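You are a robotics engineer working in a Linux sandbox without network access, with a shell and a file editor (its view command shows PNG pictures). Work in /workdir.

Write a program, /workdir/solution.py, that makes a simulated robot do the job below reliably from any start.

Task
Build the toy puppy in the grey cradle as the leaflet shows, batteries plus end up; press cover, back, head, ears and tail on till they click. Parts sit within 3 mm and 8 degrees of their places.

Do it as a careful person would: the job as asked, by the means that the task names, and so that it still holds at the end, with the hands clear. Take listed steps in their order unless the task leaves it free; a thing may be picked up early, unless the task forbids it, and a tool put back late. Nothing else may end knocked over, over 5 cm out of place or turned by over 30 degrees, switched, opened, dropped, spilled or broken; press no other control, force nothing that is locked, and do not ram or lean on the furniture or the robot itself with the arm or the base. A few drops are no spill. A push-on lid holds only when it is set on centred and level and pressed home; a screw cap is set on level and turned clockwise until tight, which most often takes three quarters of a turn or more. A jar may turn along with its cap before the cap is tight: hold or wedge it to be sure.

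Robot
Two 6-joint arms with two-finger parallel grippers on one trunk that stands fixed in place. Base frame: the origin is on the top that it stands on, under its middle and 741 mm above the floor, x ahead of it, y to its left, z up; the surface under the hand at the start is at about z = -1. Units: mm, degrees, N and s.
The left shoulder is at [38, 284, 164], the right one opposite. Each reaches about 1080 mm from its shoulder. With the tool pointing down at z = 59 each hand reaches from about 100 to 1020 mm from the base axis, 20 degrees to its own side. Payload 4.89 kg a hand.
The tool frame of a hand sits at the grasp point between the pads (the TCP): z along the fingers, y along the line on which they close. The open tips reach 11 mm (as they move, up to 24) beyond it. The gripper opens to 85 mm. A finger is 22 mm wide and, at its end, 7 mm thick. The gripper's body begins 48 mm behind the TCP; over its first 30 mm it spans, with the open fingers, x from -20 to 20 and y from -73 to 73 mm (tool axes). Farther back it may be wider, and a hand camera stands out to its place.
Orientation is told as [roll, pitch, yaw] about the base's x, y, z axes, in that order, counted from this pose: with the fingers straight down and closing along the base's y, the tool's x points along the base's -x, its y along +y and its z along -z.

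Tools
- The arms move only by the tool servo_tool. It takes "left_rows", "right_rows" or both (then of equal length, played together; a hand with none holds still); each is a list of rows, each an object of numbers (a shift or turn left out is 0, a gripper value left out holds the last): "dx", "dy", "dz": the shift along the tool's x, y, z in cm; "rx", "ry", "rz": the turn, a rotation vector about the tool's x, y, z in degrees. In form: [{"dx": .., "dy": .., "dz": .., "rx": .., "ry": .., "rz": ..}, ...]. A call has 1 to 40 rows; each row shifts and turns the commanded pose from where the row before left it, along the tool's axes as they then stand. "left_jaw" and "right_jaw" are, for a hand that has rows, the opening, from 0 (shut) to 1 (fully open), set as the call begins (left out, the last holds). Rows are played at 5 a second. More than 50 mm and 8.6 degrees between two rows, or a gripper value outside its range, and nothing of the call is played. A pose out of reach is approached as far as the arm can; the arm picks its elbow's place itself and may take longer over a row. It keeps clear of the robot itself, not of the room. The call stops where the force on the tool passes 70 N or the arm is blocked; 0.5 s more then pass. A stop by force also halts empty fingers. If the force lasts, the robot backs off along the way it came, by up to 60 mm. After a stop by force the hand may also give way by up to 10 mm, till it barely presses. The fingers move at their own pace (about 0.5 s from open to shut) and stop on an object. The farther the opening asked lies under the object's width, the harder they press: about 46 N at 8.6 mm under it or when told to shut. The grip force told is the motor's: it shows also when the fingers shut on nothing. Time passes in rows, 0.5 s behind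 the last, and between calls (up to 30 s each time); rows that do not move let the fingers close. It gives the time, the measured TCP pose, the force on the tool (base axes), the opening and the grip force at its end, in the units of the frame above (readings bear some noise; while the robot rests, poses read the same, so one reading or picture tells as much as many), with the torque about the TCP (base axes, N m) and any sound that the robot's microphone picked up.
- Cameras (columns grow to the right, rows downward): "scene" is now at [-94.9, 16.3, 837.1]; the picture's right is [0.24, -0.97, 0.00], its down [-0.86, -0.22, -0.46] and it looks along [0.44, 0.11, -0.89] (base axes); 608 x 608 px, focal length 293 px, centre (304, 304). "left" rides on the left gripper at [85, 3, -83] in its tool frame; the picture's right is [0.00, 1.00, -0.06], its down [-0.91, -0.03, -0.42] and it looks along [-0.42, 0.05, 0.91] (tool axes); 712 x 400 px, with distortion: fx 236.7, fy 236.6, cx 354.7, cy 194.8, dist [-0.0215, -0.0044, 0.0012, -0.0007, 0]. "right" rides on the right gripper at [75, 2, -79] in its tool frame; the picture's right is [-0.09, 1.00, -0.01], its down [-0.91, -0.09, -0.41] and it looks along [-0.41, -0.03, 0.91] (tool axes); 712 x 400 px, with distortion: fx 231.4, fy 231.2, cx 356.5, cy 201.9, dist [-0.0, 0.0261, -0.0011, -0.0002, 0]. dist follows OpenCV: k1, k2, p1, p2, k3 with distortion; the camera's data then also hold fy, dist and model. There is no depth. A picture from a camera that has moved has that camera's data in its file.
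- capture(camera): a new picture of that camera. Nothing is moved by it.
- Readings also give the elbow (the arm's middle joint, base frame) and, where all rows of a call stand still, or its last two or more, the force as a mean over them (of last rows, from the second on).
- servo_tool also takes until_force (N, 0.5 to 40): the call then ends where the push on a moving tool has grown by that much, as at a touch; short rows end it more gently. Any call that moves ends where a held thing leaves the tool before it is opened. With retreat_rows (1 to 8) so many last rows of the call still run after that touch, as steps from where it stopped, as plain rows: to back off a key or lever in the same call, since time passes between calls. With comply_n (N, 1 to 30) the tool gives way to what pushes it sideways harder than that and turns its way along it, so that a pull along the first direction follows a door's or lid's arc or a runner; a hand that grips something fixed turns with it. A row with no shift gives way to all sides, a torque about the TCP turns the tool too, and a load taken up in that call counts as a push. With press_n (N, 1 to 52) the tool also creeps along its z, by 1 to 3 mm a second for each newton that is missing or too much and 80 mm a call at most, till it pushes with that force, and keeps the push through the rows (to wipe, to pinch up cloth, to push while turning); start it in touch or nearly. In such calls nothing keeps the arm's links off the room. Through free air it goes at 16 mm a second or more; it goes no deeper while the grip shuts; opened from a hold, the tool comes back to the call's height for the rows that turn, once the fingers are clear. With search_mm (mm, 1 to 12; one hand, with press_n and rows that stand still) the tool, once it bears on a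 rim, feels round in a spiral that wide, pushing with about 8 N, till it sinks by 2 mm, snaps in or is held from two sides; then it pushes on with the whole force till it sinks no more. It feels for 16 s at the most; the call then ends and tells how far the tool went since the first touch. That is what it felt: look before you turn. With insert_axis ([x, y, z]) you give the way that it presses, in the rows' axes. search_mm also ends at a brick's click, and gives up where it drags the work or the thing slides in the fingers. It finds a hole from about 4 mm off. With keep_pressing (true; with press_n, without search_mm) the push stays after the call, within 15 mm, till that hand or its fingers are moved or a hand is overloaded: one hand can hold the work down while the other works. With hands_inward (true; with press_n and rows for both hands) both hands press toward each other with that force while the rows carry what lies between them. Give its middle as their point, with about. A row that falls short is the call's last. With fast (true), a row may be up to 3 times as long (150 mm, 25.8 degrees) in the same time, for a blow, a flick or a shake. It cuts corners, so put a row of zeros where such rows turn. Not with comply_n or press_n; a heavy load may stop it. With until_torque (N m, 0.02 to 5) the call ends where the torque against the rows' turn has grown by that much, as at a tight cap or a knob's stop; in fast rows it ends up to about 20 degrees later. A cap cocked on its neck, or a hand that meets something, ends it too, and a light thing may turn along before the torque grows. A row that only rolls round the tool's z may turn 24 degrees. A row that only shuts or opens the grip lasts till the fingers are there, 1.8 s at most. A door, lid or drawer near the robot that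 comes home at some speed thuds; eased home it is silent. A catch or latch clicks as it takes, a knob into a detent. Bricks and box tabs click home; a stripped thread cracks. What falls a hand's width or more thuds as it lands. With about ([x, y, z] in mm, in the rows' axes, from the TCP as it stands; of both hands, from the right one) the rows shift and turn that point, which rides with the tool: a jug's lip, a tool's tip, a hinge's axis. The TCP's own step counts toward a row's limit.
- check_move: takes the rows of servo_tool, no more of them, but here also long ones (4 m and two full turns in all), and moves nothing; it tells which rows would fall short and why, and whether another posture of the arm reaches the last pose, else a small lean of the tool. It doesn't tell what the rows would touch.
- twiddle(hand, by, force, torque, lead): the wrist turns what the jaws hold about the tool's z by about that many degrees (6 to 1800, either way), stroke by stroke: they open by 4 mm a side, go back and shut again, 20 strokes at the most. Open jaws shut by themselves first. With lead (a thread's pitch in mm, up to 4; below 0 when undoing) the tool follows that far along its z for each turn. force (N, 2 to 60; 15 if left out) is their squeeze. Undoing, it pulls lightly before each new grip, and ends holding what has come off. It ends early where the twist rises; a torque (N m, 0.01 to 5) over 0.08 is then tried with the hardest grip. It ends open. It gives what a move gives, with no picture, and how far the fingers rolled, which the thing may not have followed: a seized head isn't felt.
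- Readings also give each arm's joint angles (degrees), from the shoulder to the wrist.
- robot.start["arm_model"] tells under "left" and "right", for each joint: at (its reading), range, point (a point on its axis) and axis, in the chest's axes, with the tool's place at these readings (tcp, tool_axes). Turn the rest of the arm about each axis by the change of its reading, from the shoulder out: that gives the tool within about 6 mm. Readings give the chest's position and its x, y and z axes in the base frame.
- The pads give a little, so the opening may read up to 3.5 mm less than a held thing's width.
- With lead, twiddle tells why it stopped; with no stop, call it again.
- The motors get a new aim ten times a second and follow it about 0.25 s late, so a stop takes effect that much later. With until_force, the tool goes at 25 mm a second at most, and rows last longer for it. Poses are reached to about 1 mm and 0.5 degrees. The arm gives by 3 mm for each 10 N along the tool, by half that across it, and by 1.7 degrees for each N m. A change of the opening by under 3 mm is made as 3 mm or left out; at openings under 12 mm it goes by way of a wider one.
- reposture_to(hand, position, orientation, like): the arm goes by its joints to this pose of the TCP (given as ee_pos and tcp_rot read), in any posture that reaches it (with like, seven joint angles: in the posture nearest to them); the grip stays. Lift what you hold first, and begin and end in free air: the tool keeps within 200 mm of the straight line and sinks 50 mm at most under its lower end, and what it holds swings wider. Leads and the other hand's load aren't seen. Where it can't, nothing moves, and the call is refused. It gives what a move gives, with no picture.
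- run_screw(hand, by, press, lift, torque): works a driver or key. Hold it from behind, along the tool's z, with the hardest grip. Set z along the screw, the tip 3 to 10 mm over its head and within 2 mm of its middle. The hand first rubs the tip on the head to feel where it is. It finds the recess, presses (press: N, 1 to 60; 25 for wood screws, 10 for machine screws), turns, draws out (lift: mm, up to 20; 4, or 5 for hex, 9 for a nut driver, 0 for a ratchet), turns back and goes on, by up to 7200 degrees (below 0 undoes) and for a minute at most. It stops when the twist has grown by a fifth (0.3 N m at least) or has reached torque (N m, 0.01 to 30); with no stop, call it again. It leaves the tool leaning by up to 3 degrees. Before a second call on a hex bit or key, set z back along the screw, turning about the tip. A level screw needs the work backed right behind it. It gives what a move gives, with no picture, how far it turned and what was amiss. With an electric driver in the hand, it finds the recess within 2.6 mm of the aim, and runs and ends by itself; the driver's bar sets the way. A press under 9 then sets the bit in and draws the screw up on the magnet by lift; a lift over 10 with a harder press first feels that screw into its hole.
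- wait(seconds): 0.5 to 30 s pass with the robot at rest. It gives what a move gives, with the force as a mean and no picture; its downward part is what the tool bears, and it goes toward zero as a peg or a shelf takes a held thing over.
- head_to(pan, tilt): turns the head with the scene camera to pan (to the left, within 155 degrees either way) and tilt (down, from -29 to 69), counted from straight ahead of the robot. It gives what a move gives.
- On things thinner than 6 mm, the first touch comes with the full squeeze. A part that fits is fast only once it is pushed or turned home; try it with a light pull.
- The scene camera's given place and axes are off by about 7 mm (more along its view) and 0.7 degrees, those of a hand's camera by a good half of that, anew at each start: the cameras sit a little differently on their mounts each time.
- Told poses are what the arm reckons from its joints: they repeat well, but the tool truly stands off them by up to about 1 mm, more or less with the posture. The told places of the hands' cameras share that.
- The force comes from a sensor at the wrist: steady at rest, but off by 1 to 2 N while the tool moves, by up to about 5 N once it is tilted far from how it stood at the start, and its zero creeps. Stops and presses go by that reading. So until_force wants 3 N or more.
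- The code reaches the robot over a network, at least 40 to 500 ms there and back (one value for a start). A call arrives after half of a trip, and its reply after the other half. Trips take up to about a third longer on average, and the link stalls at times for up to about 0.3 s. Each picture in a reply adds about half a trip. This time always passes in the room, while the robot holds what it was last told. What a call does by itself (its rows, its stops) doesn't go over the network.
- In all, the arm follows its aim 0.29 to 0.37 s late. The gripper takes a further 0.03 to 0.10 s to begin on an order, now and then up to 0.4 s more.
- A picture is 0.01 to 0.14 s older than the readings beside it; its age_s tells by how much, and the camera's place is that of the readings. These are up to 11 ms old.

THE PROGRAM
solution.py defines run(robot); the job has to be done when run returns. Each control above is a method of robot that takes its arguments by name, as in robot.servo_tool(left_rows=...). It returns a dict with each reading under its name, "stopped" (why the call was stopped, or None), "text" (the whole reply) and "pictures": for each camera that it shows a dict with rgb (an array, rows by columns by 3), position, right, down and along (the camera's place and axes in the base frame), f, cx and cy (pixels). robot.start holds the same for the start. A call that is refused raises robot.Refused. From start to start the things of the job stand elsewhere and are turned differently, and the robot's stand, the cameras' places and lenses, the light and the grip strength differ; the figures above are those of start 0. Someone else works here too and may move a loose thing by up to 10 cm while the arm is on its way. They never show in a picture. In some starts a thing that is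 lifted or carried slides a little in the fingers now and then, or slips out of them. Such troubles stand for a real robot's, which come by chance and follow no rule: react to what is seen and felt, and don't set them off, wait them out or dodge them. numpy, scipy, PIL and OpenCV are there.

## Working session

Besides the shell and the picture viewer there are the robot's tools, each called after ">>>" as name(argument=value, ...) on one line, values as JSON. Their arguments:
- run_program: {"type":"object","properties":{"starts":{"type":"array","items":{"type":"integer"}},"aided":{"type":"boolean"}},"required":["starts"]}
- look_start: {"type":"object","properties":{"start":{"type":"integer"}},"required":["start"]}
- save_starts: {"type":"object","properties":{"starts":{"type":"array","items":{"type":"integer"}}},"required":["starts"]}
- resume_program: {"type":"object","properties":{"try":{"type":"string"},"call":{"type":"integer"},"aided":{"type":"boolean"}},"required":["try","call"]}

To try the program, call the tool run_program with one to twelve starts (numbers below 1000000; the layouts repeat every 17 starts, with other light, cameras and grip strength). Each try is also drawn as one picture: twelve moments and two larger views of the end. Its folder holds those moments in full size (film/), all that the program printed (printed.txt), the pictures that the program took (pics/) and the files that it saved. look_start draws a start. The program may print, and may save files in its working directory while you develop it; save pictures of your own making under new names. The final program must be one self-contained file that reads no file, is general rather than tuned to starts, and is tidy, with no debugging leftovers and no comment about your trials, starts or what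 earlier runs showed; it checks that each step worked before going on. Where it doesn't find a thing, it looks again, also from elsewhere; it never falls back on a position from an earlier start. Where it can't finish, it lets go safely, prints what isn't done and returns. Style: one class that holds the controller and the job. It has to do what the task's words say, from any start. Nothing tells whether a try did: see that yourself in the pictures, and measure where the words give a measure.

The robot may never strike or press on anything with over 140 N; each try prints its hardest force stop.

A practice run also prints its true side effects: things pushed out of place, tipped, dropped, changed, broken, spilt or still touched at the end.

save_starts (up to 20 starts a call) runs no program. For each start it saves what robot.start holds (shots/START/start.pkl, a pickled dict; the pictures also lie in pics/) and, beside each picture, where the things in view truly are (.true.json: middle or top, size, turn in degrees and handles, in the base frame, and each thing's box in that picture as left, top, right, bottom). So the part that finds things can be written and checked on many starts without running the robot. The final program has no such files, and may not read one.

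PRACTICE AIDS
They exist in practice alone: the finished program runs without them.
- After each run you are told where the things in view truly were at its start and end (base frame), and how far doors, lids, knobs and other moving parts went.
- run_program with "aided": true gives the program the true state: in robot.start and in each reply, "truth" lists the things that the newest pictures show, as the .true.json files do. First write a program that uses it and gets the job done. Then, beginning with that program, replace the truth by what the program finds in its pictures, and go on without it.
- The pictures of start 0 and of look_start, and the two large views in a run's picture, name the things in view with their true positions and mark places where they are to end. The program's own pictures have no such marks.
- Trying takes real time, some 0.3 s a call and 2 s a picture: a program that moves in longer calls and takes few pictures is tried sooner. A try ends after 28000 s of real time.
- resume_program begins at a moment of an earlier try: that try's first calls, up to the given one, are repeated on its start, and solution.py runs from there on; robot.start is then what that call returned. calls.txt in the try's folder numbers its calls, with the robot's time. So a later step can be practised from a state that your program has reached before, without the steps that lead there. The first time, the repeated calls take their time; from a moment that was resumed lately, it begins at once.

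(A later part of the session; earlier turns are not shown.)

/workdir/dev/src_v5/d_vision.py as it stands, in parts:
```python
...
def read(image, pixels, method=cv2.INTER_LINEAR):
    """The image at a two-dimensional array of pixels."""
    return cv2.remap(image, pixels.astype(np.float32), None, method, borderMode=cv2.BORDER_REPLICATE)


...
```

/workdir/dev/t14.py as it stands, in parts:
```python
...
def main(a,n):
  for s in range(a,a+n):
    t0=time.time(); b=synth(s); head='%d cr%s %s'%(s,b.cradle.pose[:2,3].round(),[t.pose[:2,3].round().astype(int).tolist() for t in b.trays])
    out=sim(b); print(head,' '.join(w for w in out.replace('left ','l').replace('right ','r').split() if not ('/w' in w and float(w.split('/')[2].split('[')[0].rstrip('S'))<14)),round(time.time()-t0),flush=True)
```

```bash
cd /workdir && cat dev/src/n_seeing.py dev/src/o_planning.py
```

```text
    # ---- finding and measuring parts

    def screens(self, view, thing):
        """What may hide a thing in a view."""
        sight = np.linspace(middle_of(thing), view.pose[:3, 3], 12)
        near = [screen for screen in self.things(thing) + ([self.held.part] if self.held else [])
                if screen is not thing and norm(sight - middle_of(screen), axis=1).min()
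                < norm(thing.mesh.half) + norm(screen.mesh.half)]
        hand = other(view.hand)
        if self.holding(hand):
            near.append(Record(mesh=make_mesh(gripper_solids(self.opening(hand))), pose=self.tool(hand)))
        return near

    def measure(self, views, part, spread, pivot=None, anchors=(), reaches=(6, 4, 3, 2)):
        """Fits a part to the views, moving it about the pivot; the anchors tie the views to the puppy.

        Gives its pose, how well edges and colours match, and the slack: how the puppy is displaced,
        by its play in the cradle and by the error of the first view's arm.
        """
        centre = shift(*middle_of(part))
        pivot = centre if pivot is None else pivot
        hub = shift(*middle_of(anchors[-1])) if anchors else centre
        pairs = list(itertools.product([part, *anchors], range(len(views))))

        def unpack(x):
            errors = [about(centre, six) for six in x[12:].reshape(-1, 6)]
            return about(pivot, x) @ part.pose, errors, [error @ about(hub, x[6:]) for error in errors]

        def seen(x):
            pose, errors, slacks = unpack(x)
            if self.held and self.held.part is part:
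                pose = inv(slacks[0]) @ pose
            return [inv(views[i].pose) @ (errors if thing is self.cradle else slacks)[i]
                    @ (pose if thing is part else thing.pose) for thing, i in pairs]

        items = [(views[i], thing.mesh, self.screens(views[i], thing)) for thing, i in pairs]
        play, error = PLAY * (len(anchors) > 1), ARM_ERROR * (len(anchors) > 0)
        fit = fit_edges(items, seen, [*spread, *play, *np.tile(error, len(views))], reaches)
        pose, _, slacks = unpack(fit.x)
        own = fit.weights[fit.items < len(views)]
        skin = np.concatenate([likeness(*surface_tones(*item, at))
                               for item, at in zip(items[:len(views)], seen(fit.x))])
        edges, colours = own.sum() / (len(own) + 5), skin.sum() / (len(skin) + 2)
        return Record(pose=pose, slack=slacks[0], x=fit.x[:6],
                      match=edges * np.sqrt(colours) / KINDS[part.kind].match,
                      evidence=(own - 0.2).sum() * np.sqrt(colours),
                      exposed=min(len(own), len(skin)) > 25)

    def anchors(self, part):
        """The cradle and the part of the puppy that is to take the given one."""
        base = next(step.base for step in LEAFLET if step.name == part.kind)
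        return [self.cradle] + [thing for thing in self.built if thing.kind == base]

    def floor(self, points):
        """The height of the table, a tray or the cradle's plate under the points."""
        plates = [(tray.pose, tray.half, 4) for tray in self.trays]
        plates += [(self.cradle.pose, self.cradle.mesh.half[:2], 7)] if self.cradle else []
        return self.table + sum(height * (abs(carry(inv(pose), points)[..., :2]) < half).all(-1)
                                for pose, half, height in plates)

    def free_places(self, centre, reach, step):
        """Points of the floor round a centre where nothing stands."""
        steps = np.arange(-reach, reach + 1, step)
        places = carry(centre, np.stack(np.meshgrid(steps, steps, [0.0]), -1).reshape(-1, 3))
        places = places[KDTree(self.furniture[:, :2]).query(places[:, :2])[0] > 25]
        places[:, 2] = self.floor(places)
        obstacles = self.obstacles()
        raised = obstacles[obstacles[:, 2] > self.table + RIM + 0.5]
        return places[KDTree(raised[:, :2]).query(places[:, :2])[0] > 3]

    def candidates(self, views, name, centre, reach, most, attitudes=(np.eye(4),)):
        """Fitted guesses at where a part of that name lies."""
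        mesh, found = self.meshes[name], []
        places = self.free_places(centre, reach, 4.5 if mesh.half[0] > 30 else 3)
        for rest in attitudes if len(places) else ():
            for pose in guess_poses(views, mesh, rest, places, turns_of(name, mesh, rest), most):
                part = Record(kind=name, mesh=mesh, pose=pose)
                fits = [self.measure(views, part, leeway(part, 3, 0.3, 0, 30), reaches=(6, 4, 3, 3, 2))]
                if len(attitudes) > 1:
                    askew = self.measure(views, part, leeway(part, 3, 3, 8, 30), reaches=(8, 6, 4, 3, 3, 2))
                    corners = carry(askew.pose, mesh.corners)
                    fits += [askew] * bool(-4.5 < (corners[:, 2] - self.floor(corners)).min() < 8)
                part.fit = favourite(fits, 1.12)
                part.pose = part.fit.pose
                found.append(part)
        return [part for part in found if not self.clashes(part)]

    def propped(self, views, part):
        """Better guesses for a part that was found only with doubt, as it may lean on something."""
        tips = turn(x=30), turn(x=-30), turn(y=30), turn(y=-30)
        slants = [tip @ rest for rest in rests(part.kind, part.mesh) for tip in tips]
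        guesses = self.candidates(views, part.kind, shift(*middle_of(part)), 30, 1, slants)
        return [guess for guess in guesses if guess.fit.match > 1.3 * max(CONVINCING, part.fit.match)]

    def clashes(self, part):
        """Whether a part would lie inside a known thing."""
        gaps = KDTree(self.obstacles(part)).query(carry(part.pose, part.mesh.cloud))[0]
        return np.mean(gaps < 4) > 0.25

    def find(self, views, wanted, centre, reach, least=PLAUSIBLE, fallen=False):
        """Adds those of the wanted parts that show in the views to the known ones."""
        wanted = sorted(wanted, key=lambda name: (name == 'cover', -norm(self.meshes[name].half).round()))
        for _, alike in itertools.groupby(wanted, lambda name: name.split()[-1]):
            alike, found = list(alike), []
            for name in sorted(set(alike)):
                attitudes = rests(name, self.meshes[name])[:None if fallen else 1]
                found += self.candidates(views, name, centre, reach, 2 + len(alike), attitudes)
            best = max(found, key=lambda part: part.fit.evidence, default=None)
            if fallen and best and 0.6 < best.fit.match < CERTAIN:
                found += self.propped(views, best)
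            for part in sorted(found, key=lambda part: -part.fit.evidence * (1 + 0.1 * upright(part.pose))):
                if part.kind in alike and part.fit.match > least and not self.clashes(part):
                    alike.remove(part.kind)
                    self.loose.append(part)

    def in_stock(self, name):
        return [part for part in self.loose if part.kind == name]

    def missing(self):
        names = [step.name for step in LEAFLET]
        for part in self.loose + self.built + ([self.held.part] if self.held else []):
            names.remove(part.kind)
        return names

    def forget(self, part):
        self.loose = [thing for thing in self.loose if thing is not part]
        self.built = [thing for thing in self.built if thing is not part]

    def take_stock(self):
        """Finds the kit: the big parts lie in one tray and the small ones in the other."""
        big = [name for name in self.missing() if self.meshes[name].half[0] > 30]
        views = [self.look_round(carry(tray.pose, (0, 0, 28))) for tray in self.trays]
        backs = [self.candidates(seen, 'back', tray.pose, tray.half.max(), 2) for seen, tray in zip(views, self.trays)]
        with_back = np.argmax([max((part.fit.match for part in parts), default=0) for parts in backs])
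        for i, (seen, tray) in enumerate(zip(views, self.trays)):
            wanted = [name for name in self.missing() if (name in big) == (i == with_back)]
            self.find(seen, wanted, tray.pose, tray.half.max())
            self.trays[i] = fit_tray(tray, seen, self.things())
        for tray in self.trays:
            if self.missing():
                self.survey(tray.pose[:3, 3])

    def survey(self, spot, least=CONVINCING, verify=False):
        """Looks round a spot, forgets the parts that have left it and finds the missing ones that lie there.

        To verify, each doubtful find has to show again in pictures centred on it.
        """
        views = self.look_round(np.array([*spot[:2], self.table + 28]))
        if len(views) < 2:
            return
        for part in self.loose + [part for part in self.built if not self.locked(part)]:
            if norm((middle_of(part) - spot)[:2]) < 170:
                fit = self.measure(views, part, leeway(part, 2, 0.3, 0.3, 8))
                if fit.exposed and fit.match < PLAUSIBLE:
                    self.forget(part)
        known = len(self.loose)
        self.find(views, self.missing(), shift(*spot), 135, least, fallen=True)
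        for part in self.loose[known:]:
            if verify and part.fit.match < CERTAIN:
                self.forget(part)
                self.survey(middle_of(part))

    def search(self, name):
        """Looks for a missing part all over the table, first in the trays, then outward from the last trouble."""
        spots = [np.array([x, self.cradle.pose[1, 3] / 2 + y, 0]) for x in (170, 410) for y in range(-480, 481, 240)]
        spots = [spot for group in ([tray.pose[:3, 3] for tray in self.trays], spots)
                 for spot in sorted(group, key=lambda spot: norm(spot - self.spot))]
        for spot in spots:
            self.survey(spot, PLAUSIBLE, verify=True)
            if self.in_stock(name):
                return
        self.survey(self.spot, PLAUSIBLE)
        if not self.in_stock(name):
            raise LookupError(f'the {name} was not found')

    # ---- choosing grips

    def holds(self, part, choices):
        """The ways to hold a part as it lies, each with the tool's pose in the part's frame."""
        for grip in choices:
            x, y, z = (part.pose @ grip.axes)[2, :3]
            width, point = self.scale * grip.width, self.scale * grip.point
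            for tilt, aside in itertools.product(TILTS, (0, 4, -4, 7, -7)) if abs(y) < 0.58 else ():
                tool = (shift(*point) @ grip.axes @ turn(y=np.degrees(np.arctan2(x, z)) + tilt) @ DOWN
                        @ shift(aside, 0, grip.depth - tip_reach(width)))
                if self.off_floor(part.pose @ tool, width):
                    cost = grip.penalty + abs(tilt) / 12 + aside ** 2 / 25 + 8 * abs(y)
                    yield Record(tool=tool, point=point, width=width, cost=cost + self.misgiving(part.pose @ tool))

    def off_floor(self, tool, width, lean=66):
        """Whether a hand leans no more than that and stays above the floor."""
        return (-tool[2, 2] > np.cos(np.radians(lean))
                and box_bottom(tool, hand_boxes(width, width)) > self.floor(tool[:3, 3]) + 0.5)

    def elbow_room(self, hand, tool, rise, beside):
        """The least gap of an arm on its way straight down to a pose."""
        return min(self.arm_gap(hand, shift(z=z) @ tool, beside) for z in (0, rise / 2, rise))

    def shaft_room(self, tool, width, play, obstacles):
        """The room round a hand that comes straight down to a pose and there closes its play."""
        return min(self.room(shift(z=z) @ tool, hand_boxes(width + play, width), obstacles) for z in (0, 22))

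    def first_fit(self, hand, hold, targets, obstacles):
        """Among groups of poses, the handiest at which a part held in that way can be let go, and the room there."""
        for group in targets:
            for target in sorted(group, key=lambda target: (target @ hold.tool)[0, 0]):
                tool = target @ hold.tool
                if (self.off_floor(tool, hold.width) and self.elbow_room(hand, tool, 90, rest_pose(other(hand))) > 6
                        and (room := self.shaft_room(tool, hold.width, 7, obstacles)) > 1):
                    return target, room
        return None, 0

    def pick_cost(self, hand, part, hold, obstacles):
        """How awkward it is to pick a part up in that way, and whether the other arm is to be stowed for it."""
        tool, besides = part.pose @ hold.tool, (rest_pose(other(hand)), stow_poses(other(hand))[-1])
        if (widest := self.elbow_room(hand, tool, 115, besides[1])) < 6:
            return np.inf, False
        room = self.shaft_room(tool, hold.width, 5, obstacles)
        if room < 1 or not fits_round(hold, part):
            return np.inf, False
        stow = bool(self.elbow_room(hand, tool, 115, besides[0]) < 6)
        gap = min(load_gap(hand, shift(z=z) @ tool, part.mesh, inv(hold.tool), besides[stow]) for z in (60, 115))
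        shortfalls = np.maximum(0, [8 - room, 3 - room, -gap, 12 - widest])
        return 5 * stow + shortfalls @ [0.6, 3, 0.7, 0.5], stow

    def plan(self, part, choices, targets):
        """The best hand and hold for taking a part to one of the target poses, or None."""
        obstacles, best = self.obstacles(part), Record(cost=np.inf)
        holds = [hold for hold in self.holds(part, choices) if self.off_floor(targets[0][0] @ hold.tool, hold.width)]
        options = [(hold.cost + np.exp(-side * part.pose[1, 3] / 125), hand, hold)
                   for hold in holds for hand, side in HANDS.items()]
        for cost, hand, hold in sorted(options, key=lambda option: option[0]):
            if cost >= best.cost:
                break
            trouble, stow = self.pick_cost(hand, part, hold, obstacles)
            if cost + trouble < best.cost:
                target, room = self.first_fit(hand, hold, targets, obstacles)
                cost += trouble + 3 * max(0, 2 - room)
                if room and cost < best.cost:
                    best = Record(cost=cost, part=part, hand=hand, hold=hold, stow=stow, target=target)
        if best.cost == np.inf:
            return None
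        pick, width = part.pose @ best.hold.tool, best.hold.width
        best.opening = width + next((play for play in (18, 12, 7)
                                     if self.shaft_room(pick, width, 1.4 * play, obstacles) > 1), 5)
        return best

    def misgiving(self, tool):
        """A penalty for grips like those that have failed."""
        return sum(5 * np.exp(-norm((tool - failed)[:3, 3]) / 12 - norm(rotation_vector(inv(tool) @ failed)) / 35)
                   for failed in self.failed_grips)

    def spare_places(self, part, rest, shunned=()):
        """Groups of poses with room all round at which a part can be set down in the given attitude."""
        obstacles = self.obstacles(part)
        around, above = clearance_map(obstacles), clearance_map(obstacles[obstacles[:, 2] > self.table + 35])
        places = TABLE[::5, ::5].reshape(-1, 3).copy()
        from_base = np.hypot(places[:, 0] - 60, abs(places[:, 1]) - 420)
        kept = (places[:, 0] > 160) & (places[:, 0] < self.cradle.pose[0, 3] + 150) & (abs(places[:, 1]) < 450)
        places, from_base = places[kept & (from_base > 260)], from_base[kept & (from_base > 260)]
        places[:, 2] = self.floor(places)
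        poses = [turn(z=yaw) @ standing(part.mesh, rest) for yaw in range(0, 360, 30)]
        gaps = np.array([read_map(around, places[:, None] + carry(pose, part.mesh.bulk[::7])).min(1) for pose in poses])
        merit = (3 * np.minimum(gaps, 25).max(0) + np.minimum(gaps, 25).mean(0) + np.minimum(from_base, 340) / 2
                 + np.minimum(read_map(above, places[None])[0], 110)
                 - norm(places - part.pose[:3, 3], axis=1) / 20 - 1000 * (gaps.max(0) < 6))
        for thing in [*shunned, *self.failed_places]:
            merit -= 500 * (norm(places - middle_of(thing), axis=1) < 100 + thing.mesh.half[0])
        for _ in range(4):
            i = merit.argmax()
            merit[norm(places - places[i], axis=1) < 70] = -np.inf
            yield [shift(*places[i]) @ pose for pose, gap in zip(poses, gaps[:, i])
                   if gap >= np.clip(0.7 * gaps[:, i].max(), 6, 18)]

    def turning_holds(self, part, attitudes):
        """The holds by which a part can be turned from the way it lies into one of the attitudes."""
        sort, middle = KINDS[part.kind], middle_of(part)
        poses = [shift(*middle[:2], self.floor(middle)) @ standing(part.mesh, rest) for rest in attitudes]
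        return [hold for hold in self.holds(part, sort.grips + sort.spare)
                if any(self.off_floor(pose @ hold.tool, hold.width, 47) for pose in poses) and fits_round(hold, part)]

    def plan_aside(self, part, rest, onward=(), shunned=()):
        """A plan for setting a part down in an attitude, such that it can be turned on into an onward one."""
        sort, targets = KINDS[part.kind], list(self.spare_places(part, rest, shunned))
        if onward and targets[0]:
            moved, obstacles = copy_at(part, targets[0][0]), self.obstacles(part)
            holds = self.turning_holds(moved, onward[:1]) or self.turning_holds(moved, onward)
            targets = [[pose for pose in group if any(self.pick_cost(hand, copy_at(part, pose), hold, obstacles)[0] < 12
                                                      for hold in holds for hand in HANDS)] for group in targets]
        targets = list(filter(None, targets))
        return self.plan(part, sort.grips + sort.spare, targets) if targets else None

    def preparations(self, part):
        """Moves that may make a part fit to be gripped: to right it, move it, turn it over or move others."""
        attitudes = rests(part.kind, part.mesh)
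        now = np.argmax([rest[2, :3] @ part.pose[2, :3] for rest in attitudes])
        moves = [(part, attitudes[i], attitudes[:min(i, 1)]) for i in range(now)]
        elsewhere = part, attitudes[now], attitudes[:now], [part]
        moves.insert(1 if self.turning_holds(part, attitudes[:1]) else now, elsewhere)
        near = KDTree(carry(part.pose, part.mesh.cloud))
        gaps = [near.query(carry(thing.pose, thing.mesh.cloud))[0].min() for thing in self.loose]
        return moves + [(self.loose[i], np.eye(4), (), [part]) for i in np.argsort(gaps)[1:] if gaps[i] < 70]

    def plan_step(self, step):
        """A plan for a step, or else for a move that will make it possible; and which of the two it is."""
        parts = self.in_stock(step.name)
        plans = [self.plan(part, KINDS[step.name].grips, [self.seats(step)]) for part in parts if upright(part.pose)]
        if any(plans):
            return min(filter(None, plans), key=lambda plan: plan.cost), True
        for move in itertools.chain.from_iterable(map(self.preparations, parts)):
            if plan := self.plan_aside(*move):
                return plan, False
        self.spot = middle_of(parts[0])
        self.forget(parts[0])
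        raise RuntimeError('there is no way to grip it')

    def clear_above(self, tool, boxes):
        """The lowest pose straight above a pose at which the boxes are clear of everything."""
        obstacles = self.obstacles()
        while self.room(tool, boxes, obstacles) < 20:
            tool = shift(z=5) @ tool
        return tool

    def seats(self, step):
        """The poses, alike to the eye, in which a part sits where the leaflet shows it."""
        base = next(thing for thing in [self.cradle, *self.built] if thing.kind == step.base)
        return [base.pose @ shift(*self.scale * step.place) @ turn(z=yaw)
                for yaw in range(0, 360, KINDS[step.name].period)]

    def watch(self, hand, part):
        """A picture in which a free hand sees much of a part that the other hand holds, best from a new side."""
        point, obstacles, options = carry(part.pose, part.mesh.middle * [1, 1, 0.5]), self.obstacles(), []
        holder = self.tool(other(hand))
        own = unit(point - (holder @ self.mount[other(hand)])[:3, 3])
        skin = carry(part.pose, part.mesh.cloud[::len(part.mesh.cloud) // 100])
        for azimuth, elevation in itertools.product(range(0, 360, 15), (30, 45, 60)):
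            for distance in (170, 200, 240, 290):
                tool = viewpoint(point, distance, azimuth, elevation)
                if (all(self.arm_gap(hand, tool, shift(z=z) @ holder) > 12 for z in (0, -50, 40))
                        and self.room(tool, self.own_boxes(hand), obstacles) > 20):
                    view = Record(hand=hand, pose=tool @ self.mount[hand], mount=self.mount[hand],
                                  gripper=self.open_gripper)
                    shown = unhidden(view, carry(inv(view.pose), skin), self.screens(view, part)).mean()
                    apart = norm(np.cross(own, unit(point - view.pose[:3, 3])))
                    sideways = 0.5 + abs(view.pose[:3, 2] @ holder[:3, 1])
                    novelty = 1 if norm((tool - self.aim[hand])[:3, 3]) > 15 else 0.7
                    options.append((shown * apart * sideways * novelty / distance, tool))
                    break
        for _, tool in sorted(options, key=lambda option: -option[0])[:8]:
            if self.travel(hand, tool, 76):
                return self.look(hand)
        return None
```

```bash
cd /workdir && cat dev/src/p_job.py; cat dev/x1.py; cat dev/dbg.py
```

```text
    # ---- picking up and setting down

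    def confirm(self, view, part, reach):
        """Checks by a new picture that a part is still where it was, and corrects its pose."""
        self.forget(part)
        fit = self.measure([view], part, leeway(part, 2, 0, 0, 8))
        rivals = []
        if reach and upright(part.pose) and part.pose[2, 3] < self.table + RIM:
            rivals = self.candidates([view], part.kind, shift(*middle_of(part)), reach, 1)
        if reach or fit.exposed:
            if (fit.match < (PLAUSIBLE if reach else 0.6) or norm(fit.x[:2]) > 3 or abs(fit.x[5]) > 12
                    or any(rival.fit.match > 1.2 * fit.match and not agree(rival.fit, fit) for rival in rivals)):
                raise RuntimeError('it is no longer where it was')
            part.pose = fit.pose
        self.loose.append(part)

    def confirm_neighbours(self, view, part):
        """Checks by a picture that nothing has been moved round a part, perhaps into the fingers' way."""
        for thing in self.loose:
            if thing is not part and norm(middle_of(thing) - middle_of(part)) < 170:
                fit = self.measure([view], thing, leeway(thing, 2, 0, 0, 8))
                if fit.exposed and fit.match < 0.55:
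                    self.spot = middle_of(thing)
                    self.forget(thing)
                    raise RuntimeError(f'the {thing.kind} beside it has been moved')

    def pick(self, plan):
        hand, hold, part = plan.hand, plan.hold, plan.part
        self.spot = middle_of(part)
        self.failed_grips.append(part.pose @ hold.tool)
        self.make_way(hand, plan.stow)
        self.go(hand, self.clear_above(part.pose @ hold.tool, self.own_boxes(hand)), 76)
        view = self.look(hand)
        self.confirm(view, part, 60)
        self.confirm_neighbours(view, part)
        goal = part.pose @ hold.tool
        self.move(hand, shift(z=(self.aim[hand] - goal)[2, 3] - 4) @ goal, opening=plan.opening)
        if not self.move(hand, goal, 5, until_force=5):
            self.forget(part)
            raise RuntimeError('the fingers met something on their way down')
        self.confirm(self.look(hand), part, 0)
        self.play(hand, [self.aim[hand]] * 4, 0)
        self.forget(part)
        if not -6 < self.opening(hand) - hold.width < 3:
            self.move(hand, self.aim[hand], opening=plan.opening)
            raise RuntimeError('the fingers did not close on it as they should')
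        self.held = Record(hand=hand, part=part, pose=inv(self.tool(hand)) @ part.pose, hold=hold)
        self.held.pose[1, 3] -= carry(self.held.pose, hold.point)[1]
        if not self.move(hand, shift(z=12) @ self.aim[hand], 5, until_force=20):
            self.let_go(plan.opening)
            raise RuntimeError('it is stuck')
        self.lift(hand)
        self.track_held()

    def measure_held(self, views, pose, slip, anchors=()):
        """Fits the held part to the views from a pose that has slipped; a wide swing counts against the match."""
        part = self.held.part
        pivot = shift(*carry(pose, self.held.hold.point)) @ attitude(views[0].tool)
        part.pose = about(pivot, slip) @ pose
        spread = [1.5, 1, 1.5, 1, 4, 1 if KINDS[part.kind].period == ROUND else 3 * len(views)]
        fit = self.measure(views, part, spread, pivot, anchors)
        swung = norm(rotation_vector(inv(views[0].tool @ self.held.pose) @ fit.pose))
        fit.match /= 1 + max(0, swung - 8) / 55
        return fit

    def track_held(self, exactly=False, least=0.4):
        """Sees how the held part lies in the fingers, also with the other camera if asked or in doubt."""
        held, own = self.held, self.look(self.held.hand)
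        pose = own.tool @ held.pose
        fits = [self.measure_held([own], pose, slip) for slip in SLIPS]
        held.part.pose, best = pose, favourite(fits, 1.12)
        steady = best is fits[0] and best.match > PLAUSIBLE and norm(best.x[:3]) < 2 and norm(best.x[3:]) < 3
        if steady and not exactly:
            return best
        if not self.stowed and (side := self.watch(other(held.hand), held.part)):
            guesses = [pose] + [fit.pose for fit in distinct(fits)[:0 if steady else 6]]
            anchors = self.anchors(held.part)
            best = favourite([self.measure_held([own, side], guess, (-depth, 0, depth, 0, 0, 0), anchors)
                              for guess in guesses for depth in (0, 2.5, -2.5, 5, -5)], 1.05)
        else:
            best = favourite(fits, 2)
        if best.match < least:
            raise RuntimeError('it does not lie in the fingers as it should')
        held.part.pose, held.pose = best.pose, inv(own.tool) @ best.pose
        return best

    def let_go(self, opening=None):
        """Opens the fingers a little and lifts the hand away; gives the part."""
        held, self.held = self.held, None
        held.part.pose = self.tool(held.hand) @ held.pose
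        self.spot = middle_of(held.part)
        self.move(held.hand, self.aim[held.hand], opening=opening or held.hold.width + 7)
        self.loose.append(held.part)
        self.lift(held.hand)
        self.forget(held.part)
        self.move(held.hand, self.aim[held.hand], opening=76)
        return held.part

    def lower_and_let_go(self):
        """Lowers the held part onto whatever is under it."""
        hand = self.held.hand
        self.move(hand, shift(z=self.table - self.aim[hand][2, 3]) @ self.aim[hand], 1.5, until_force=4)
        self.let_go(self.held.hold.width + 12)

    def set_down(self, target):
        """Stands the held part at a pose on the table or in a tray."""
        held, hand = self.held, self.held.hand
        goal = target @ inv(held.pose)
        self.make_way(hand)
        if not self.travel(hand, self.clear_above(goal, self.own_boxes(hand))):
            self.failed_places.append(copy_at(held.part, target))
            raise RuntimeError('the place to set it down was not reached')
        self.track_held(least=0)
        amended = target @ inv(held.pose)
        if self.off_floor(amended, held.hold.width) and self.elbow_room(hand, amended, 60, rest_pose(other(hand))) > -8:
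            goal = amended
        self.move(hand, shift(z=12) @ goal, 5, until_force=5)
        self.lower_and_let_go()

    def set_aside(self):
        """Puts the held part on a free spot, as it is held."""
        held = self.held
        hold = Record(tool=inv(held.pose), width=held.hold.width)
        for rest in rests(held.part.kind, held.part.mesh) + [attitude(DOWN @ held.pose)]:
            target, room = self.first_fit(held.hand, hold, self.spare_places(held.part, rest), self.obstacles())
            if room:
                return self.set_down(target)
        raise RuntimeError('there is no place to set it down')

    # ---- putting together

    def press(self, hand, force):
        """Presses straight down, after giving way to what pushes the hand sideways."""
        push = (self.force(hand) - self.tare) * [1, 1, 0]
        aside = shift(*unit(push) * np.clip(0.22 * (norm(push) - 1.5), 0, 1.2 * (force > 1))) @ self.aim[hand]
        self.play(hand, [aside] * 8, press_n=float(min(force + max(self.tare[2], 0), 52)),
                  insert_axis=(-aside[2, :3]).tolist())

    def press_till_click(self, hand, lowest):
        """Presses harder and harder until a click is heard or the hand has sunk too far, and eases off."""
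        for force in (10, 17, 24, 31, 38, 45, 52):
            if self.snapped or self.tool(hand)[2, 3] < lowest:
                break
            self.press(hand, force)
        self.press(hand, 1)

    def line_up(self, seat, exactly):
        """The tool pose that brings the held part onto its seat, as the cameras see the two."""
        slack, held = self.track_held(exactly).slack, self.held
        tool = seat @ inv(held.pose)
        if (self.shaft_room(shift(z=2) @ tool, held.hold.width, 3, self.obstacles()) < 0.3
                or self.elbow_room(held.hand, tool, 60, rest_pose(other(held.hand))) < -2):
            raise RuntimeError('it has slid too far in the fingers')
        return slack @ tool

    def touch_down(self, hand, goal):
        """Brings a hand over a pose and lowers it till it touches; gives the height that is left."""
        over = shift(z=(self.aim[hand] - goal)[2, 3]) @ goal
        self.play(hand, path_through(hand, [self.aim[hand], over, over, shift(z=-4) @ goal], 2), until_force=5)
        return (self.tool(hand) - goal)[2, 3]

    def feel_for_seat(self, hand, goal, rim):
        """Tries spots farther and farther round the goal, then small turns, till the held part sinks or sticks in."""
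        tried, pivot = [], goal @ self.held.pose
        for i, yaw in enumerate([0] * 14 + [6, -6]):
            if yaw:
                spot = about(pivot, (0, 0, 0, 0, 0, yaw)) @ min(tried[:14])[2]
            else:
                spot = shift(*carry(turn(z=137.5 * i), (0.55 * np.sqrt(i), 0, 0))) @ goal
            height = self.touch_down(hand, spot)
            if height < rim or not self.move(hand, shift(z=2.5) @ self.aim[hand], until_force=5):
                return
            tried.append((height + 0.03 * i, i, spot))
        self.touch_down(hand, min(tried)[2])

    def insert(self, goal):
        """Lowers the held part into its seat and presses it home; tells whether it went in."""
        hand, sort = self.held.hand, KINDS[self.held.part.kind]
        rim = self.scale * sort.rim
        entered = max(2.5, rim - 1.5) if sort.crown else 2
        self.tare = self.force(hand)
        self.feel_for_seat(hand, goal, rim)
        for force in (8, 11, 14, 18, 22, 22):
            self.press(hand, force)
            height = (self.tool(hand) - goal)[2, 3]
            if height < entered or (height > rim and not sort.crown):
                break
        inside = self.snapped or height < entered + 1
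        if inside and sort.crown:
            self.press_till_click(hand, goal[2, 3] - 2)
        else:
            self.press(hand, 1)
        return inside

    def put(self, step, seat):
        """Puts the held part on its seat and checks that it is there."""
        hand, sort = self.held.hand, KINDS[step.name]
        over = shift(z=self.scale * sort.entry + 4)
        waiting = over @ seat @ (shift(y=13 * sort.outward) if sort.outward else shift(z=8))
        self.snapped = False
        self.make_way(hand)
        self.go(hand, self.clear_above(waiting @ inv(self.held.pose), self.own_boxes(hand)))
        for _ in range(3):
            self.line_up(seat, False)
            if not self.move(hand, waiting @ inv(self.held.pose), 5, until_force=5):
                self.lift(hand)
                continue
            goal, back = self.line_up(seat, True), self.aim[hand]
            if self.move(hand, over @ goal, 2, until_force=5) and self.insert(goal):
                return self.check_seated(hand, self.let_go(), step, seat)
            self.move(hand, shift(z=(back - self.aim[hand])[2, 3]) @ self.aim[hand], 4)
            self.move(hand, back, 4)
        raise RuntimeError('it did not go into its seat')

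    def inspect(self, part, seat):
        """Measures a part on the puppy with both cameras; tells whether it sits on its seat."""
        views, fits = [self.look(hand) for hand in HANDS], []
        for part.pose in seat, shift(z=4) @ seat, shift(z=9) @ seat:
            fits.append(self.measure(views, part, leeway(part, 2, 2, 3, 3), anchors=self.anchors(part)))
        best = favourite(fits, 1.08)
        part.pose, part.fit = best.pose, best
        return (best.match > 0.6 and norm(middle_of(part) - carry(seat, part.mesh.middle)) < 2.7
                and norm(rotation_vector(inv(seat) @ part.pose)) < 7)

    def press_on(self, hand, part):
        """Presses a part home with the tips of the shut fingers."""
        crown, obstacles = carry(part.pose, self.scale * np.array(KINDS[part.kind].crown)), self.obstacles(part)
        tools = [shift(*crown) @ turn(z=heading(part.pose) + yaw) @ DOWN @ shift(z=-tip_reach(0))
                 for yaw in (90, -90, 0, 180)]
        self.make_way(hand)
        for tool in tools:
            if self.elbow_room(hand, tool, 90, None) > 6 and self.shaft_room(tool, 0, 0, obstacles) > 2:
                self.go(hand, self.clear_above(tool, self.own_boxes(hand)), 0)
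                self.tare = self.force(hand)
                self.move(hand, shift(z=-12) @ tool, 3, until_force=5)
                self.press_till_click(hand, tool[2, 3] - 12)
                self.lift(hand)
                self.move(hand, self.aim[hand], opening=76)
                return

    def check_seated(self, hand, part, step, seat):
        """Counts a part as built if it sits on its seat and has clicked where it should."""
        seated = self.inspect(part, seat)
        if KINDS[part.kind].crown and not self.snapped and part.fit.match > 0.6 and part.pose[2, 2] > 0.99:
            self.loose.append(part)
            self.press_on(hand, part)
            self.forget(part)
        if not (seated or self.snapped):
            if part.fit.match > CONVINCING:
                self.loose.append(part)
            raise RuntimeError('it does not sit on its seat')
        part.step, part.clicked, part.pose = step, self.snapped, part.pose if seated else seat
        self.built.append(part)

    def locked(self, part):
        """Whether a built part is held in place by a click, its own or another part's."""
        holder = {'battery': 'cover', 'collar': 'head'}.get(part.kind, 'back')
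        return part.kind == 'belly' or part.clicked or (
            not KINDS[part.kind].crown and any(thing.kind == holder for thing in self.built))

    # ---- the job

    def steps_left(self):
        return [step for step in LEAFLET if not any(part.step is step for part in self.built)]

    def work_on(self, step):
        """Does a step, or else a move that prepares it."""
        if not self.in_stock(step.name):
            self.search(step.name)
        plan, direct = self.plan_step(step)
        self.pick(plan)
        if direct:
            self.put(step, plan.target)
        else:
            self.set_down(plan.target)
            self.survey(self.spot)
        self.failed_grips.pop()

    def recover(self):
        """Frees the hands after a trouble and sees how things lie now."""
        if held := self.held:
            if carry(self.tool(held.hand) @ held.pose, held.part.mesh.corners)[:, 2].min() < self.table + 18:
                self.lower_and_let_go()
        for hand in HANDS:
            self.lift(hand)
        for hand in HANDS:
            self.make_way(hand)
        if self.held:
            self.set_aside()
        self.survey(self.spot)

    def build(self):
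        self.find_furniture()
        self.take_stock()
        attempts, troubled = Counter(), False
        while steps := self.steps_left():
            attempts[id(steps[0])] += 1
            if attempts[id(steps[0])] > ATTEMPTS:
                raise RuntimeError(f'the {steps[0].name} could not be fitted')
            try:
                if troubled:
                    self.recover()
                    troubled = False
                self.work_on(self.steps_left()[0])
            except (RuntimeError, ValueError, self.robot.Refused) as trouble:
                print(f'{steps[0].name}: {trouble}; trying again')
                troubled = True

    def clear_hands(self):
        """Lets go of whatever is held and takes both hands away."""
        with suppress(RuntimeError, self.robot.Refused):
            if self.held:
                self.lift(self.held.hand)
                self.set_aside()
        with suppress(RuntimeError, self.robot.Refused):
            if self.held:
                self.lower_and_let_go()
            for hand in HANDS:
                self.lift(hand)
            for hand in HANDS:
                self.make_way(hand)

    def run(self):
        try:
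            self.build()
        except Exception as trouble:
            print(f'Stopped: {trouble}')
        self.clear_hands()
        undone = [f'{step.name} not fitted' for step in self.steps_left()]
        undone += [f'{part.kind} not clicked' for part in self.built if KINDS[part.kind].crown and not part.clicked]
        print('Not done: ' + ', '.join(undone) if undone else 'The puppy is built.')
def run(robot):
    make(robot).run()


import pickle, time, os, glob, traceback
np.set_printoptions(precision=2, suppress=True, linewidth=200)
LOG = open('log.txt', 'w')
def log(*a):
    print(*a, file=LOG, flush=True)
def pp(T):
    return '%s %s' % (T[:3, 3].round(1), rotation_vector(T).round(1))
def pt(T):
    l, y = lean_and_yaw(T); return '%s lean %s yaw %.1f' % (T[:3, 3].round(1), l[:2].round(1), y)
class Spy:
    def __init__(s, r): s.r = r; s.start = r.start; s.Refused = r.Refused; s.last = None; s.n = 0
    def __getattr__(s, k):
        def f(**kw):
            s.n += 1; s.last = getattr(s.r, k)(**kw); return s.last
        return f
_fit = fit_edges
class Dbg(PuppyBuilder):
    shots = 0
    def look(s, hand):
        v = PuppyBuilder.look(s, hand); r = s.robot.last; v.name = 's%03d' % s.shots; v.truth = r.get('truth'); s.shots += 1
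        p = dict(r['pictures'][hand], truth=r.get('truth'), cam=hand, tools={hand: v.tool, other(hand): s.tool(other(hand))}, jaws={hand: v.opening}, mount=v.mount,
                 things=[(t.kind, t.pose) for t in s.things()], scale=s.scale, held=s.held and (s.held.hand, s.held.part.kind, s.held.pose), table=s.table, trays=s.trays)
        p['rgb'] = cv2.imencode('.png', p['rgb'])[1]; pickle.dump(p, open(v.name + '.pkl', 'wb')); log('   look', v.name, hand, '#%d' % s.robot.n)
        return v
    def play(s, hand, poses, opening=None, **o):
        ok = PuppyBuilder.play(s, hand, poses, opening, **o); r = s.readings
        ex = {k: v for k, v in r.items() if not k.startswith(('left_', 'right_', 'chest', 'head', 'stopped')) and 'joints allow' not in k and k not in ('text', 'time', 'truth', 'pictures')}
        log('   #%d t%.0f' % (s.robot.n, r['time']), hand[0], len(poses), pt(poses[-1]), 'err', (s.tool(hand) - poses[-1])[:3, 3].round(1), 'F', s.force(hand), 'w', r[hand + '_grip_width'], {k: v for k, v in o.items() if k != 'insert_axis'} or '', '' if ok else 'NOT', (r['stopped'] or '').replace('the force on the tool changed by as much as was asked','FORCE')[:200], ex or '')
        return ok
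    def calibrate(s, views, pose, scale):
        global fit_edges
        def f(*a):
            r = _fit(*a); log('calib', len(views), r.weights.mean(), r.x[:19], 'slack', r.x[19:].reshape(-1, 3)[:-2].std(), r.x[-6:]); return r
        fit_edges = f; ok = PuppyBuilder.calibrate(s, views, pose, scale); fit_edges = _fit
        log('scale', s.scale * 170, ok and pp(s.cradle.pose), s.focal)
        return ok
    quiet = False
    def measure(s, views, part, *a, **k):
        f = PuppyBuilder.measure(s, views, part, *a, **k); c = shift(*part.pose[:3, 3])
        f.text = '%s %s x %s m %.2f %s' % (part.kind, ','.join(v.name for v in views), f.x.round(1), f.match, '' if (f.slack == np.eye(4)).all() else 'slack %s' % (inv(c) @ f.slack @ c)[:3, 3].round(1))
        if s.quiet is False: log('   fit', f.text)
        else: s.quiet.append(f)
        return f
    def hush(s, f, *a, **k):
        old, s.quiet = s.quiet, []
        try: return f(s, *a, **k)
        finally: s.fits, s.quiet = s.quiet, old
    def candidates(s, *a, **k):
        r = s.hush(PuppyBuilder.candidates, *a, **k)
        log('   cand', a[1], [(middle_of(p).round().tolist(), round(float(p.pose[2, 2]), 1), round(float(p.fit.match), 2)) for p in sorted(r, key=lambda p: -p.fit.match)[:3]]); return r
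    def track_held(s, exactly=False, **k):
        h = s.held; old = h.pose; r = None
        try: r = s.hush(PuppyBuilder.track_held, exactly, **k); return r
        finally:
            n = len(SLIPS); d = (carry(h.pose, h.hold.point) - carry(old, h.hold.point)).round(1), rotation_vector(h.pose @ inv(old)).round(1)
            if exactly and len(s.fits) <= n + 5:
                if r: log('   ' + r.text)
                log('LINE', [round(float(f.match), 2) for f in s.fits[n:] or s.fits[:1]], *d)
            else: log('TRACK' if h.pose is not old or not r else '   track', h.part.kind, 'first %.2f best %.2f' % (s.fits[0].match, max(f.match for f in s.fits[:n])), 'X' * exactly, 'stereo %.2f %.2f' % (s.fits[n].match, max(f.match for f in s.fits[n:])) if len(s.fits) > n else '', *d)
    def inspect(s, part, seat):
        r = s.hush(PuppyBuilder.inspect, part, seat); c = shift(*part.mesh.middle)
        log('INSPECT', part.kind, r, pp(inv(seat @ c) @ part.pose @ c), [round(float(f.match), 2) for f in s.fits], 'snap' * s.snapped); return r
    def survey(s, spot, *a, **k):
        log('SURVEY', spot.round(), s.missing()); s.hush(PuppyBuilder.survey, spot, *a, **k); log('SURVEYED', s.missing(), [(f.text[:3], round(float(f.match), 2)) for f in s.fits if f.exposed])
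    def touch_down(s, hand, goal):
        h = PuppyBuilder.touch_down(s, hand, goal); s.hs.append('touch:%.1f' % h); s.hand = hand; return h
    def insert(s, goal):
        s.goal = goal; s.hs = []
        try: return PuppyBuilder.insert(s, goal)
        finally: log('INSERT', ' '.join(s.hs), (s.tool(s.hand) - goal)[:2, 3].round(1))
    def press_on(s, hand, part):
        s.hs = []; s.save('press_on'); PuppyBuilder.press_on(s, hand, part); log('PRESS_ON', ' '.join(s.hs))
    def press(s, hand, force, **o):
        s.hand = hand
        if not s.hs: s.hs.append('touch:%.1f' % (s.tool(hand) - s.goal)[2, 3])
        PuppyBuilder.press(s, hand, force); s.hs.append('%s%d(%.0f):%.1f%s' % ('S' * len(o), force, s.force(hand)[2], (s.tool(hand) - s.goal)[2, 3], '*' * ('heard' in s.readings)))
    def save(s, tag):
        d = {k: v for k, v in s.__dict__.items() if k not in ('robot', 'readings', 'fits', 'bearings')}; d['steps'] = [next(i for i, q in enumerate(LEAFLET) if q is p.step) for p in s.built]
        pickle.dump(d, open('state_%d.pk' % s.robot.n, 'wb')); log('STATE', tag, s.robot.n)
    def pick(s, plan):
        log('PLAN #%d t%.0f cpu%.0f' % (s.robot.n, s.readings['time'], time.process_time()), plan.part.kind, pp(plan.part.pose), plan.hand, 'cost %.1f' % plan.cost, pt(plan.hold.tool), 'stow' * plan.stow, 'w %.1f open %.1f' % (plan.hold.width, plan.opening))
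        return PuppyBuilder.pick(s, plan)
    def work_on(s, step):
        s.save('work ' + step.name)
        try: return PuppyBuilder.work_on(s, step)
        except Exception as e:
            log('TROUBLE #%d' % s.robot.n, repr(e) if isinstance(e, RuntimeError) else traceback.format_exc()); raise
    def recover(s):
        s.save('recover')
        try: return PuppyBuilder.recover(s)
        except Exception as e:
            log('TROUBLE in recover #%d' % s.robot.n, repr(e) if isinstance(e, RuntimeError) else traceback.format_exc()); raise
def make(robot, state=None, cls=Dbg):
    if not state: return cls(Spy(robot))
    b = cls.__new__(cls); b.__dict__.update(pickle.load(open(state, 'rb'))); b.robot = Spy(robot); b.readings = robot.start; b.robot.n = int(state.split('_')[-1][:-3])
    b.meshes = make_meshes(b.scale); b.bearings = itertools.cycle((25, -25, 0, 0)); b.tare = np.zeros(3); b.__dict__.setdefault('failed_places', []); b.__dict__.setdefault('cast', dict.fromkeys(HANDS, 0))
    for t in b.things() + ([b.held.part] if b.held else []): t.mesh = b.meshes[t.kind]
    for p, i in zip(b.built, b.steps): p.step = LEAFLET[i]
    cls.find_furniture = cls.take_stock = lambda s: None
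    return b
```

```bash
cd /workdir && cat dev/t8.py | head -60; echo ------; cat dev/t14.py | head -80; echo -----; cat dev/t23.py; nproc; grep -n "FENCE" -r dev/src
```

```text
exec(open('/workdir/dev/off.py').read())
# planner and routes from the first saved state of runs
def loadb(f):
    b=PuppyBuilder.__new__(PuppyBuilder); b.__dict__.update(pickle.load(open(f,'rb'))); b.meshes=make_meshes(b.scale); b.failed_places=[]
    for t in b.things(): t.mesh=b.meshes[t.kind]
    for p,i in zip(b.built,b.steps): p.step=LEAFLET[i]
    return b
def first(d): return min(glob.glob(d+'/state_*.pk'),key=lambda f:int(f.split('_')[-1][:-3]))
def sim(b):
    out=''
    for step in b.steps_left():
      if not any(p.kind==step.name for p in b.loose): continue
      for i in range(4):
        try: pl,direct=b.plan_step(step)
        except RuntimeError: out+=step.name+':NONE '; pl=Record(part=[p for p in b.loose if p.kind==step.name][0],target=b.seats(step)[0]); break
        if pl.cost>4 or not direct: out+='%s%s:%s%d/w%.0f/%.0f%s '%('' if direct else 'ASIDE ',pl.part.kind[:3],pl.hand[0],round(np.degrees(np.arcsin(pl.hold.tool[2,0]))),pl.hold.width,pl.cost,'S'*pl.stow)
        h=pl.hand; b.aim={h:rest_pose(h),other(h):stow_poses(other(h))[-1] if pl.stow else rest_pose(other(h))}; T=pl.part.pose@pl.hold.tool
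        b.readings={h+'_grip_width':pl.hold.width}
        if b.route(h,b.clear_above(T,b.own_boxes(h))) is None: out+='NOROUTE1-'+pl.part.kind+' '
        b.forget(pl.part); b.held=Record(hand=h,part=pl.part,pose=inv(pl.hold.tool)); b.aim[h]=b.clear_above(T,b.own_boxes(h))
        def gaps(R): return [load_gap(h,t,pl.part.mesh,b.held.pose,b.aim[other(h)]) for t in [b.aim[h]]+R]
        if pl.stow:
            G=b.clear_above(shift(340, 170 * HANDS[h], 60) @ DOWN, b.own_boxes(h))
            if b.route(h,G) is None:
                def play(h,path,*a,**k):
                    print(h,b.aim[h][:3,3],round(b.load_room(h,b.aim[h])),[(round(b.arm_gap(h,t)),round(b.load_room(h,t))) for t in path],path[-1][:3,3]); b.aim[h]=path[-1]; return True
                b.play=play; out+='NOROUTE2-'+pl.part.kind+' backoff %s %s '%(b.back_off(h),b.route(h,G) is not None)
            b.aim={h:G,other(h):rest_pose(other(h))}
        R=b.route(h,b.clear_above(shift(z=30)@pl.target@pl.hold.tool,b.own_boxes(h)))
        if R is None: out+='NOROUTE3-'+pl.part.kind+' '
        elif min(gaps(R))<5: out+='gap-%s %.0f %.0f '%(pl.part.kind,gaps(R)[0],min(gaps(R)))
        b.held=None; b.loose.append(pl.part)
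        if direct: break
        pl.part.pose=pl.target; out+=str(pl.target[:2,3].round())
      p=pl.part; b.forget(p); p.pose=pl.target; p.step=step; b.built.append(p)
    return out
if __name__=='__main__':
  for d in sys.argv[1:]:
    t0=time.time(); print(d[9:],sim(loadb(first(d))),round(time.time()-t0),flush=True)
------
__name__='x'
exec(open('/workdir/dev/t8.py').read())
L={}
for d in sorted(glob.glob('/workdir/runs/02[0-9]_*')):
    if glob.glob(d+'/state_*.pk') and int(first(d).split('_')[-1][:-3])<60: L[int(d.split('start')[-1])%17]=first(d)
def show():
  for k,f in sorted(L.items()):
    b=loadb(f); big=[p for p in b.loose if p.kind=='back'][0]
    tr=sorted(b.trays,key=lambda t:norm((t.pose-big.pose)[:2,3]))
    print(k,'s%.2f'%b.scale,'cr',b.cradle.pose[:2,3].round(),round(heading(b.cradle.pose)),*['| %s %s %d'%(t.pose[:2,3].round(),t.half.round(),wrap(4*heading(t.pose))/4) for t in tr],'leaf',b.furniture[b.furniture[:,2]<b.table+10].mean(0)[:2].round(),len(b.loose))
def synth(seed):
  rng=np.random.default_rng(seed)
  while True:
    b=loadb(L[rng.integers(17)]); c=np.array([rng.uniform(270,338),rng.uniform(-138,138)])
    own=[min(range(2),key=lambda i:norm((b.trays[i].pose-p.pose)[:2,3])) for p in b.loose]
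    M=shift(*c,b.cradle.pose[2,3])@turn(z=rng.uniform(83,97))@inv(b.cradle.pose); d=M[:3,3]
    b.furniture=b.furniture+[c[0]-b.cradle.pose[0,3],c[1]-b.cradle.pose[1,3],0]; b.cradle.pose=M@b.cradle.pose
    b.keep_out=np.vstack([spheres((*carry(b.cradle.pose, [(-60, 0, 135), (55, 0, 175)]), 35)), np.insert(b.furniture[::2], 3, 0, axis=1)])
    side=rng.choice([1,-1]); ok=True
    for i,t in enumerate(b.trays):
        P=shift(rng.uniform(215,385),c[1]+side*(1-2*i)*rng.uniform(255,345),t.pose[2,3])@turn(z=heading(t.pose)-wrap(4*heading(t.pose))/4+rng.normal()*17)
        for p,o in zip(b.loose,own):
            if o==i: p.pose=P@inv(t.pose)@p.pose
        b.trays[i]=t=make_tray(P,t.half)
        ok&=np.hypot(t.rim[:,0]-60,abs(t.rim[:,1])-420).min()>95 and KDTree(carry(b.cradle.pose,b.cradle.mesh.bulk)).query(t.rim)[0].min()>8 and KDTree(b.furniture).query(t.rim)[0].min()>15
    if ok:
        for p in b.loose:
            if p.mesh.half[0]<40 or p.kind=='head':
                old=p.pose; p.pose=about(shift(*middle_of(p)),(0,0,0,0,0,rng.uniform(0,360)))@old
                if KDTree(b.obstacles(p)[:,:2]).query(carry(p.pose,p.mesh.bulk)[:,:2])[0].min()<8: p.pose=old
            elif rng.random()<.5: p.pose=about(shift(*middle_of(p)),(0,0,0,0,0,180))@p.pose
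        return b
def main(a,n):
  for s in range(a,a+n):
    t0=time.time(); b=synth(s); head='%d cr%s %s'%(s,b.cradle.pose[:2,3].round(),[t.pose[:2,3].round().astype(int).tolist() for t in b.trays])
    out=sim(b); print(head,' '.join(w for w in out.replace('left ','l').replace('right ','r').split() if not ('/w' in w and float(w.split('/')[2].split('[')[0].rstrip('S'))<14)),round(time.time()-t0),flush=True)
-----
exec(open('/workdir/dev/off.py').read())
import re
def ext(h,T):
    a=posture(h,T); B=a.body; return (B[:,0]+B[:,3]).max(),(HANDS[h]*B[:,1]+B[:,3]).max(),(B[:,0]-B[:,3]).min()
print('hit',ext('left',shift(497.1,417.1,172.2)@turn(z=.3)@turn(y=58.8)@turn(x=.6)@DOWN),'rest',ext('left',rest_pose('left')),'stow',ext('left',stow_poses('left')[-1]),'start',ext('left',shift(560,210,350)@DOWN))
for d in sorted(sum([glob.glob('/workdir/runs/%s_*'%r) for r in sys.argv[1:]],[])):
    R=[]
    for l in open(d+'/log.txt'):
        m=re.match(r'\s+#(\d+) t\d+ ([lr]) \d+ \[(.*?)\] lean \[(.*?)\] yaw (\S+)',l)
        if m:
            h='left' if m[2]=='l' else 'right'; T=shift(*map(float,m[3].split()))@turn(*map(float,m[4].split()),0)@turn(z=float(m[5]))@DOWN
            if posture(h,T): R.append((*ext(h,T),HANDS[h]))
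    R=np.array(R); print(d[-12:],'x',np.sort(R[:,0])[[-1,-3,-8]].round(),'yl',R[R[:,3]>0,1].max().round(),'yr',R[R[:,3]<0,1].max().round(),'back',R[:,2].min().round())
2
dev/src/c_arm.py:66:FENCE = np.array([720, 830])  # ahead and to either side; a wall stands right behind the table
dev/src/m_robot.py:161:                   (FENCE - abs(arm.body[:, :2]) - arm.body[:, 3:]).min())
```

```bash
cd /workdir && (timeout 550 python3 dev/t8.py runs/034_* runs/027_start11[0-6] > /tmp/t8.txt 2>&1 &) ; timeout 550 python3 -c "
exec(open('dev/t14.py').read())
main(300,30)" > /tmp/t14.txt 2>&1; sleep 2; cat /tmp/t8.txt; cat /tmp/t14.txt
```

```text
300 cr[314. 104.] [[299, -180], [372, 440]]  17
Traceback (most recent call last):
  File "<string>", line 3, in <module>
    main(300,30)
    ~~~~^^^^^^^^
  File "<string>", line 35, in main
  File "<string>", line 14, in synth
  File "<string>", line 4, in loadb
EOFError: Ran out of input
```

```bash
cd /workdir; cat /tmp/t8.txt; pgrep -af python | head; find runs -name 'state_*.pk' -size 0 | wc -l; find runs -name 'state_*.pk' | wc -l; df -h /workdir /tmp | cat; cat dev/off.py | head -30
```

```text
start129 bel:l25/w62/8 ear:r-25/w22/12 ASIDE ear:r-25/w21/8 [ 405. -435.] 27
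start130 rig:r12/w28/4 ear:r-25/w12/7  18
start131 bel:l-12/w42/14 lef:r0/w28/4 lef:r0/w28/4 tai:r-12/w17/4 ear:l0/w12/20S ear:l38/w12/26S  27
start132 bel:l-12/w46/16 lef:l0/w31/16S ear:r38/w13/10 ear:l0/w13/22S  24
start133 bel:l-12/w46/13 lef:r0/w31/6 ear:r-12/w13/9  15
start134 bel:r25/w45/20 rig:l25/w30/6 ear:l0/w12/8  17
start135 bel:l-12/w48/30 gap-belly 6 4 cov:r0/w43/5 ear:r12/w14/4 ear:r25/w14/6  28
13105 timeout 550 python3 dev/t8.py runs/034_start129 runs/034_start130 runs/034_start131 runs/034_start132 runs/034_start133 runs/034_start134 runs/034_start135 runs/034_start136 runs/034_start137 runs/034_start138 runs/027_start110 runs/027_start111 runs/027_start112 runs/027_start113 runs/027_start114 runs/027_start115 runs/027_start116
0
1819
Filesystem      Size  Used Avail Use% Mounted on
/dev/vda        252G   19G   63G  23% /
/dev/vda        252G   19G   63G  23% /
import sys,glob,pickle,time,os
os.environ.setdefault('OMP_NUM_THREADS','1')
exec(compile(''.join(open(f).read() for f in sorted(glob.glob('/workdir/dev/src/[a-z]_*.py'))),'src','exec'))
np.set_printoptions(precision=2,suppress=True,linewidth=200)
def loadv(f):
    p=pickle.load(open(f,'rb')); h=p['cam']
    if p['rgb'].ndim<3: p['rgb']=cv2.imdecode(p['rgb'],1)
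    v=Record(name=f.split('/')[-1][:-4],hand=h,rgb=p['rgb'],image=cv2.GaussianBlur(p['rgb'].astype(np.float32),(0,0),.6),focal=np.array([p['f'],p.get('fy',p['f'])]),centre=np.array([p['cx'],p['cy']]),distortion=np.array(p.get('dist',np.zeros(5))),truth=p.get('truth'),raw=p)
    v.pose=camera_pose(p); v.tool=p['tools'][h]; v.mount=inv(v.tool)@v.pose; v.opening=p['jaws'][h]; v.gripper=make_mesh(gripper_solids(v.opening))
    v.tones=tones_of(v.image)
    if 'mount' in p: v.mount=p['mount']; v.pose=v.tool@v.mount
    return v
def tile(ims,c):
    h=max(i.shape[0] for i in ims); w=max(i.shape[1] for i in ims); ims=[cv2.copyMakeBorder(i,0,h-i.shape[0],0,w-i.shape[1],0) for i in ims]
    while len(ims)%c: ims.append(ims[0]*0)
    return np.vstack([np.hstack(ims[i:i+c]) for i in range(0,len(ims),c)])
def draw(v,things=(),pts=None,s=1.,gam=.8,crop=None,size=400):
    H,W=v.rgb.shape[:2]; c=np.array([W,H])/2; sz=np.array([int(W*s),int(H*s)]); k=-s
    if crop is not None:
        P=carry(inv(v.pose),crop[0]); c=project(v,P); k=-size/2/(crop[1]*v.focal[0]/P[2]); sz=np.array([size,size])
    im=cv2.warpAffine((255*(v.rgb[...,::-1]/255.)**gam).astype(np.uint8),np.c_[np.eye(2)*k,sz/2-k*c],tuple(map(int,sz)),flags=cv2.INTER_CUBIC)
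    def dots(U,col):
        for p in (U-c)*k+sz/2: cv2.circle(im,(int(p[0]*16),int(p[1]*16)),9,col,-1,cv2.LINE_AA,4)
    for i,t in enumerate(things): dots(outline(v,t.mesh,inv(v.pose)@t.pose,[o for o in things if o is not t],2.).pixels,[(0,0,255),(0,255,0),(255,0,255),(255,255,0)][i%4])
    if pts is not None: dots(project(v,carry(inv(v.pose),pts)),(0,255,255))
    cv2.putText(im,v.name,(3,12),0,.4,(0,255,255),1); return im
```

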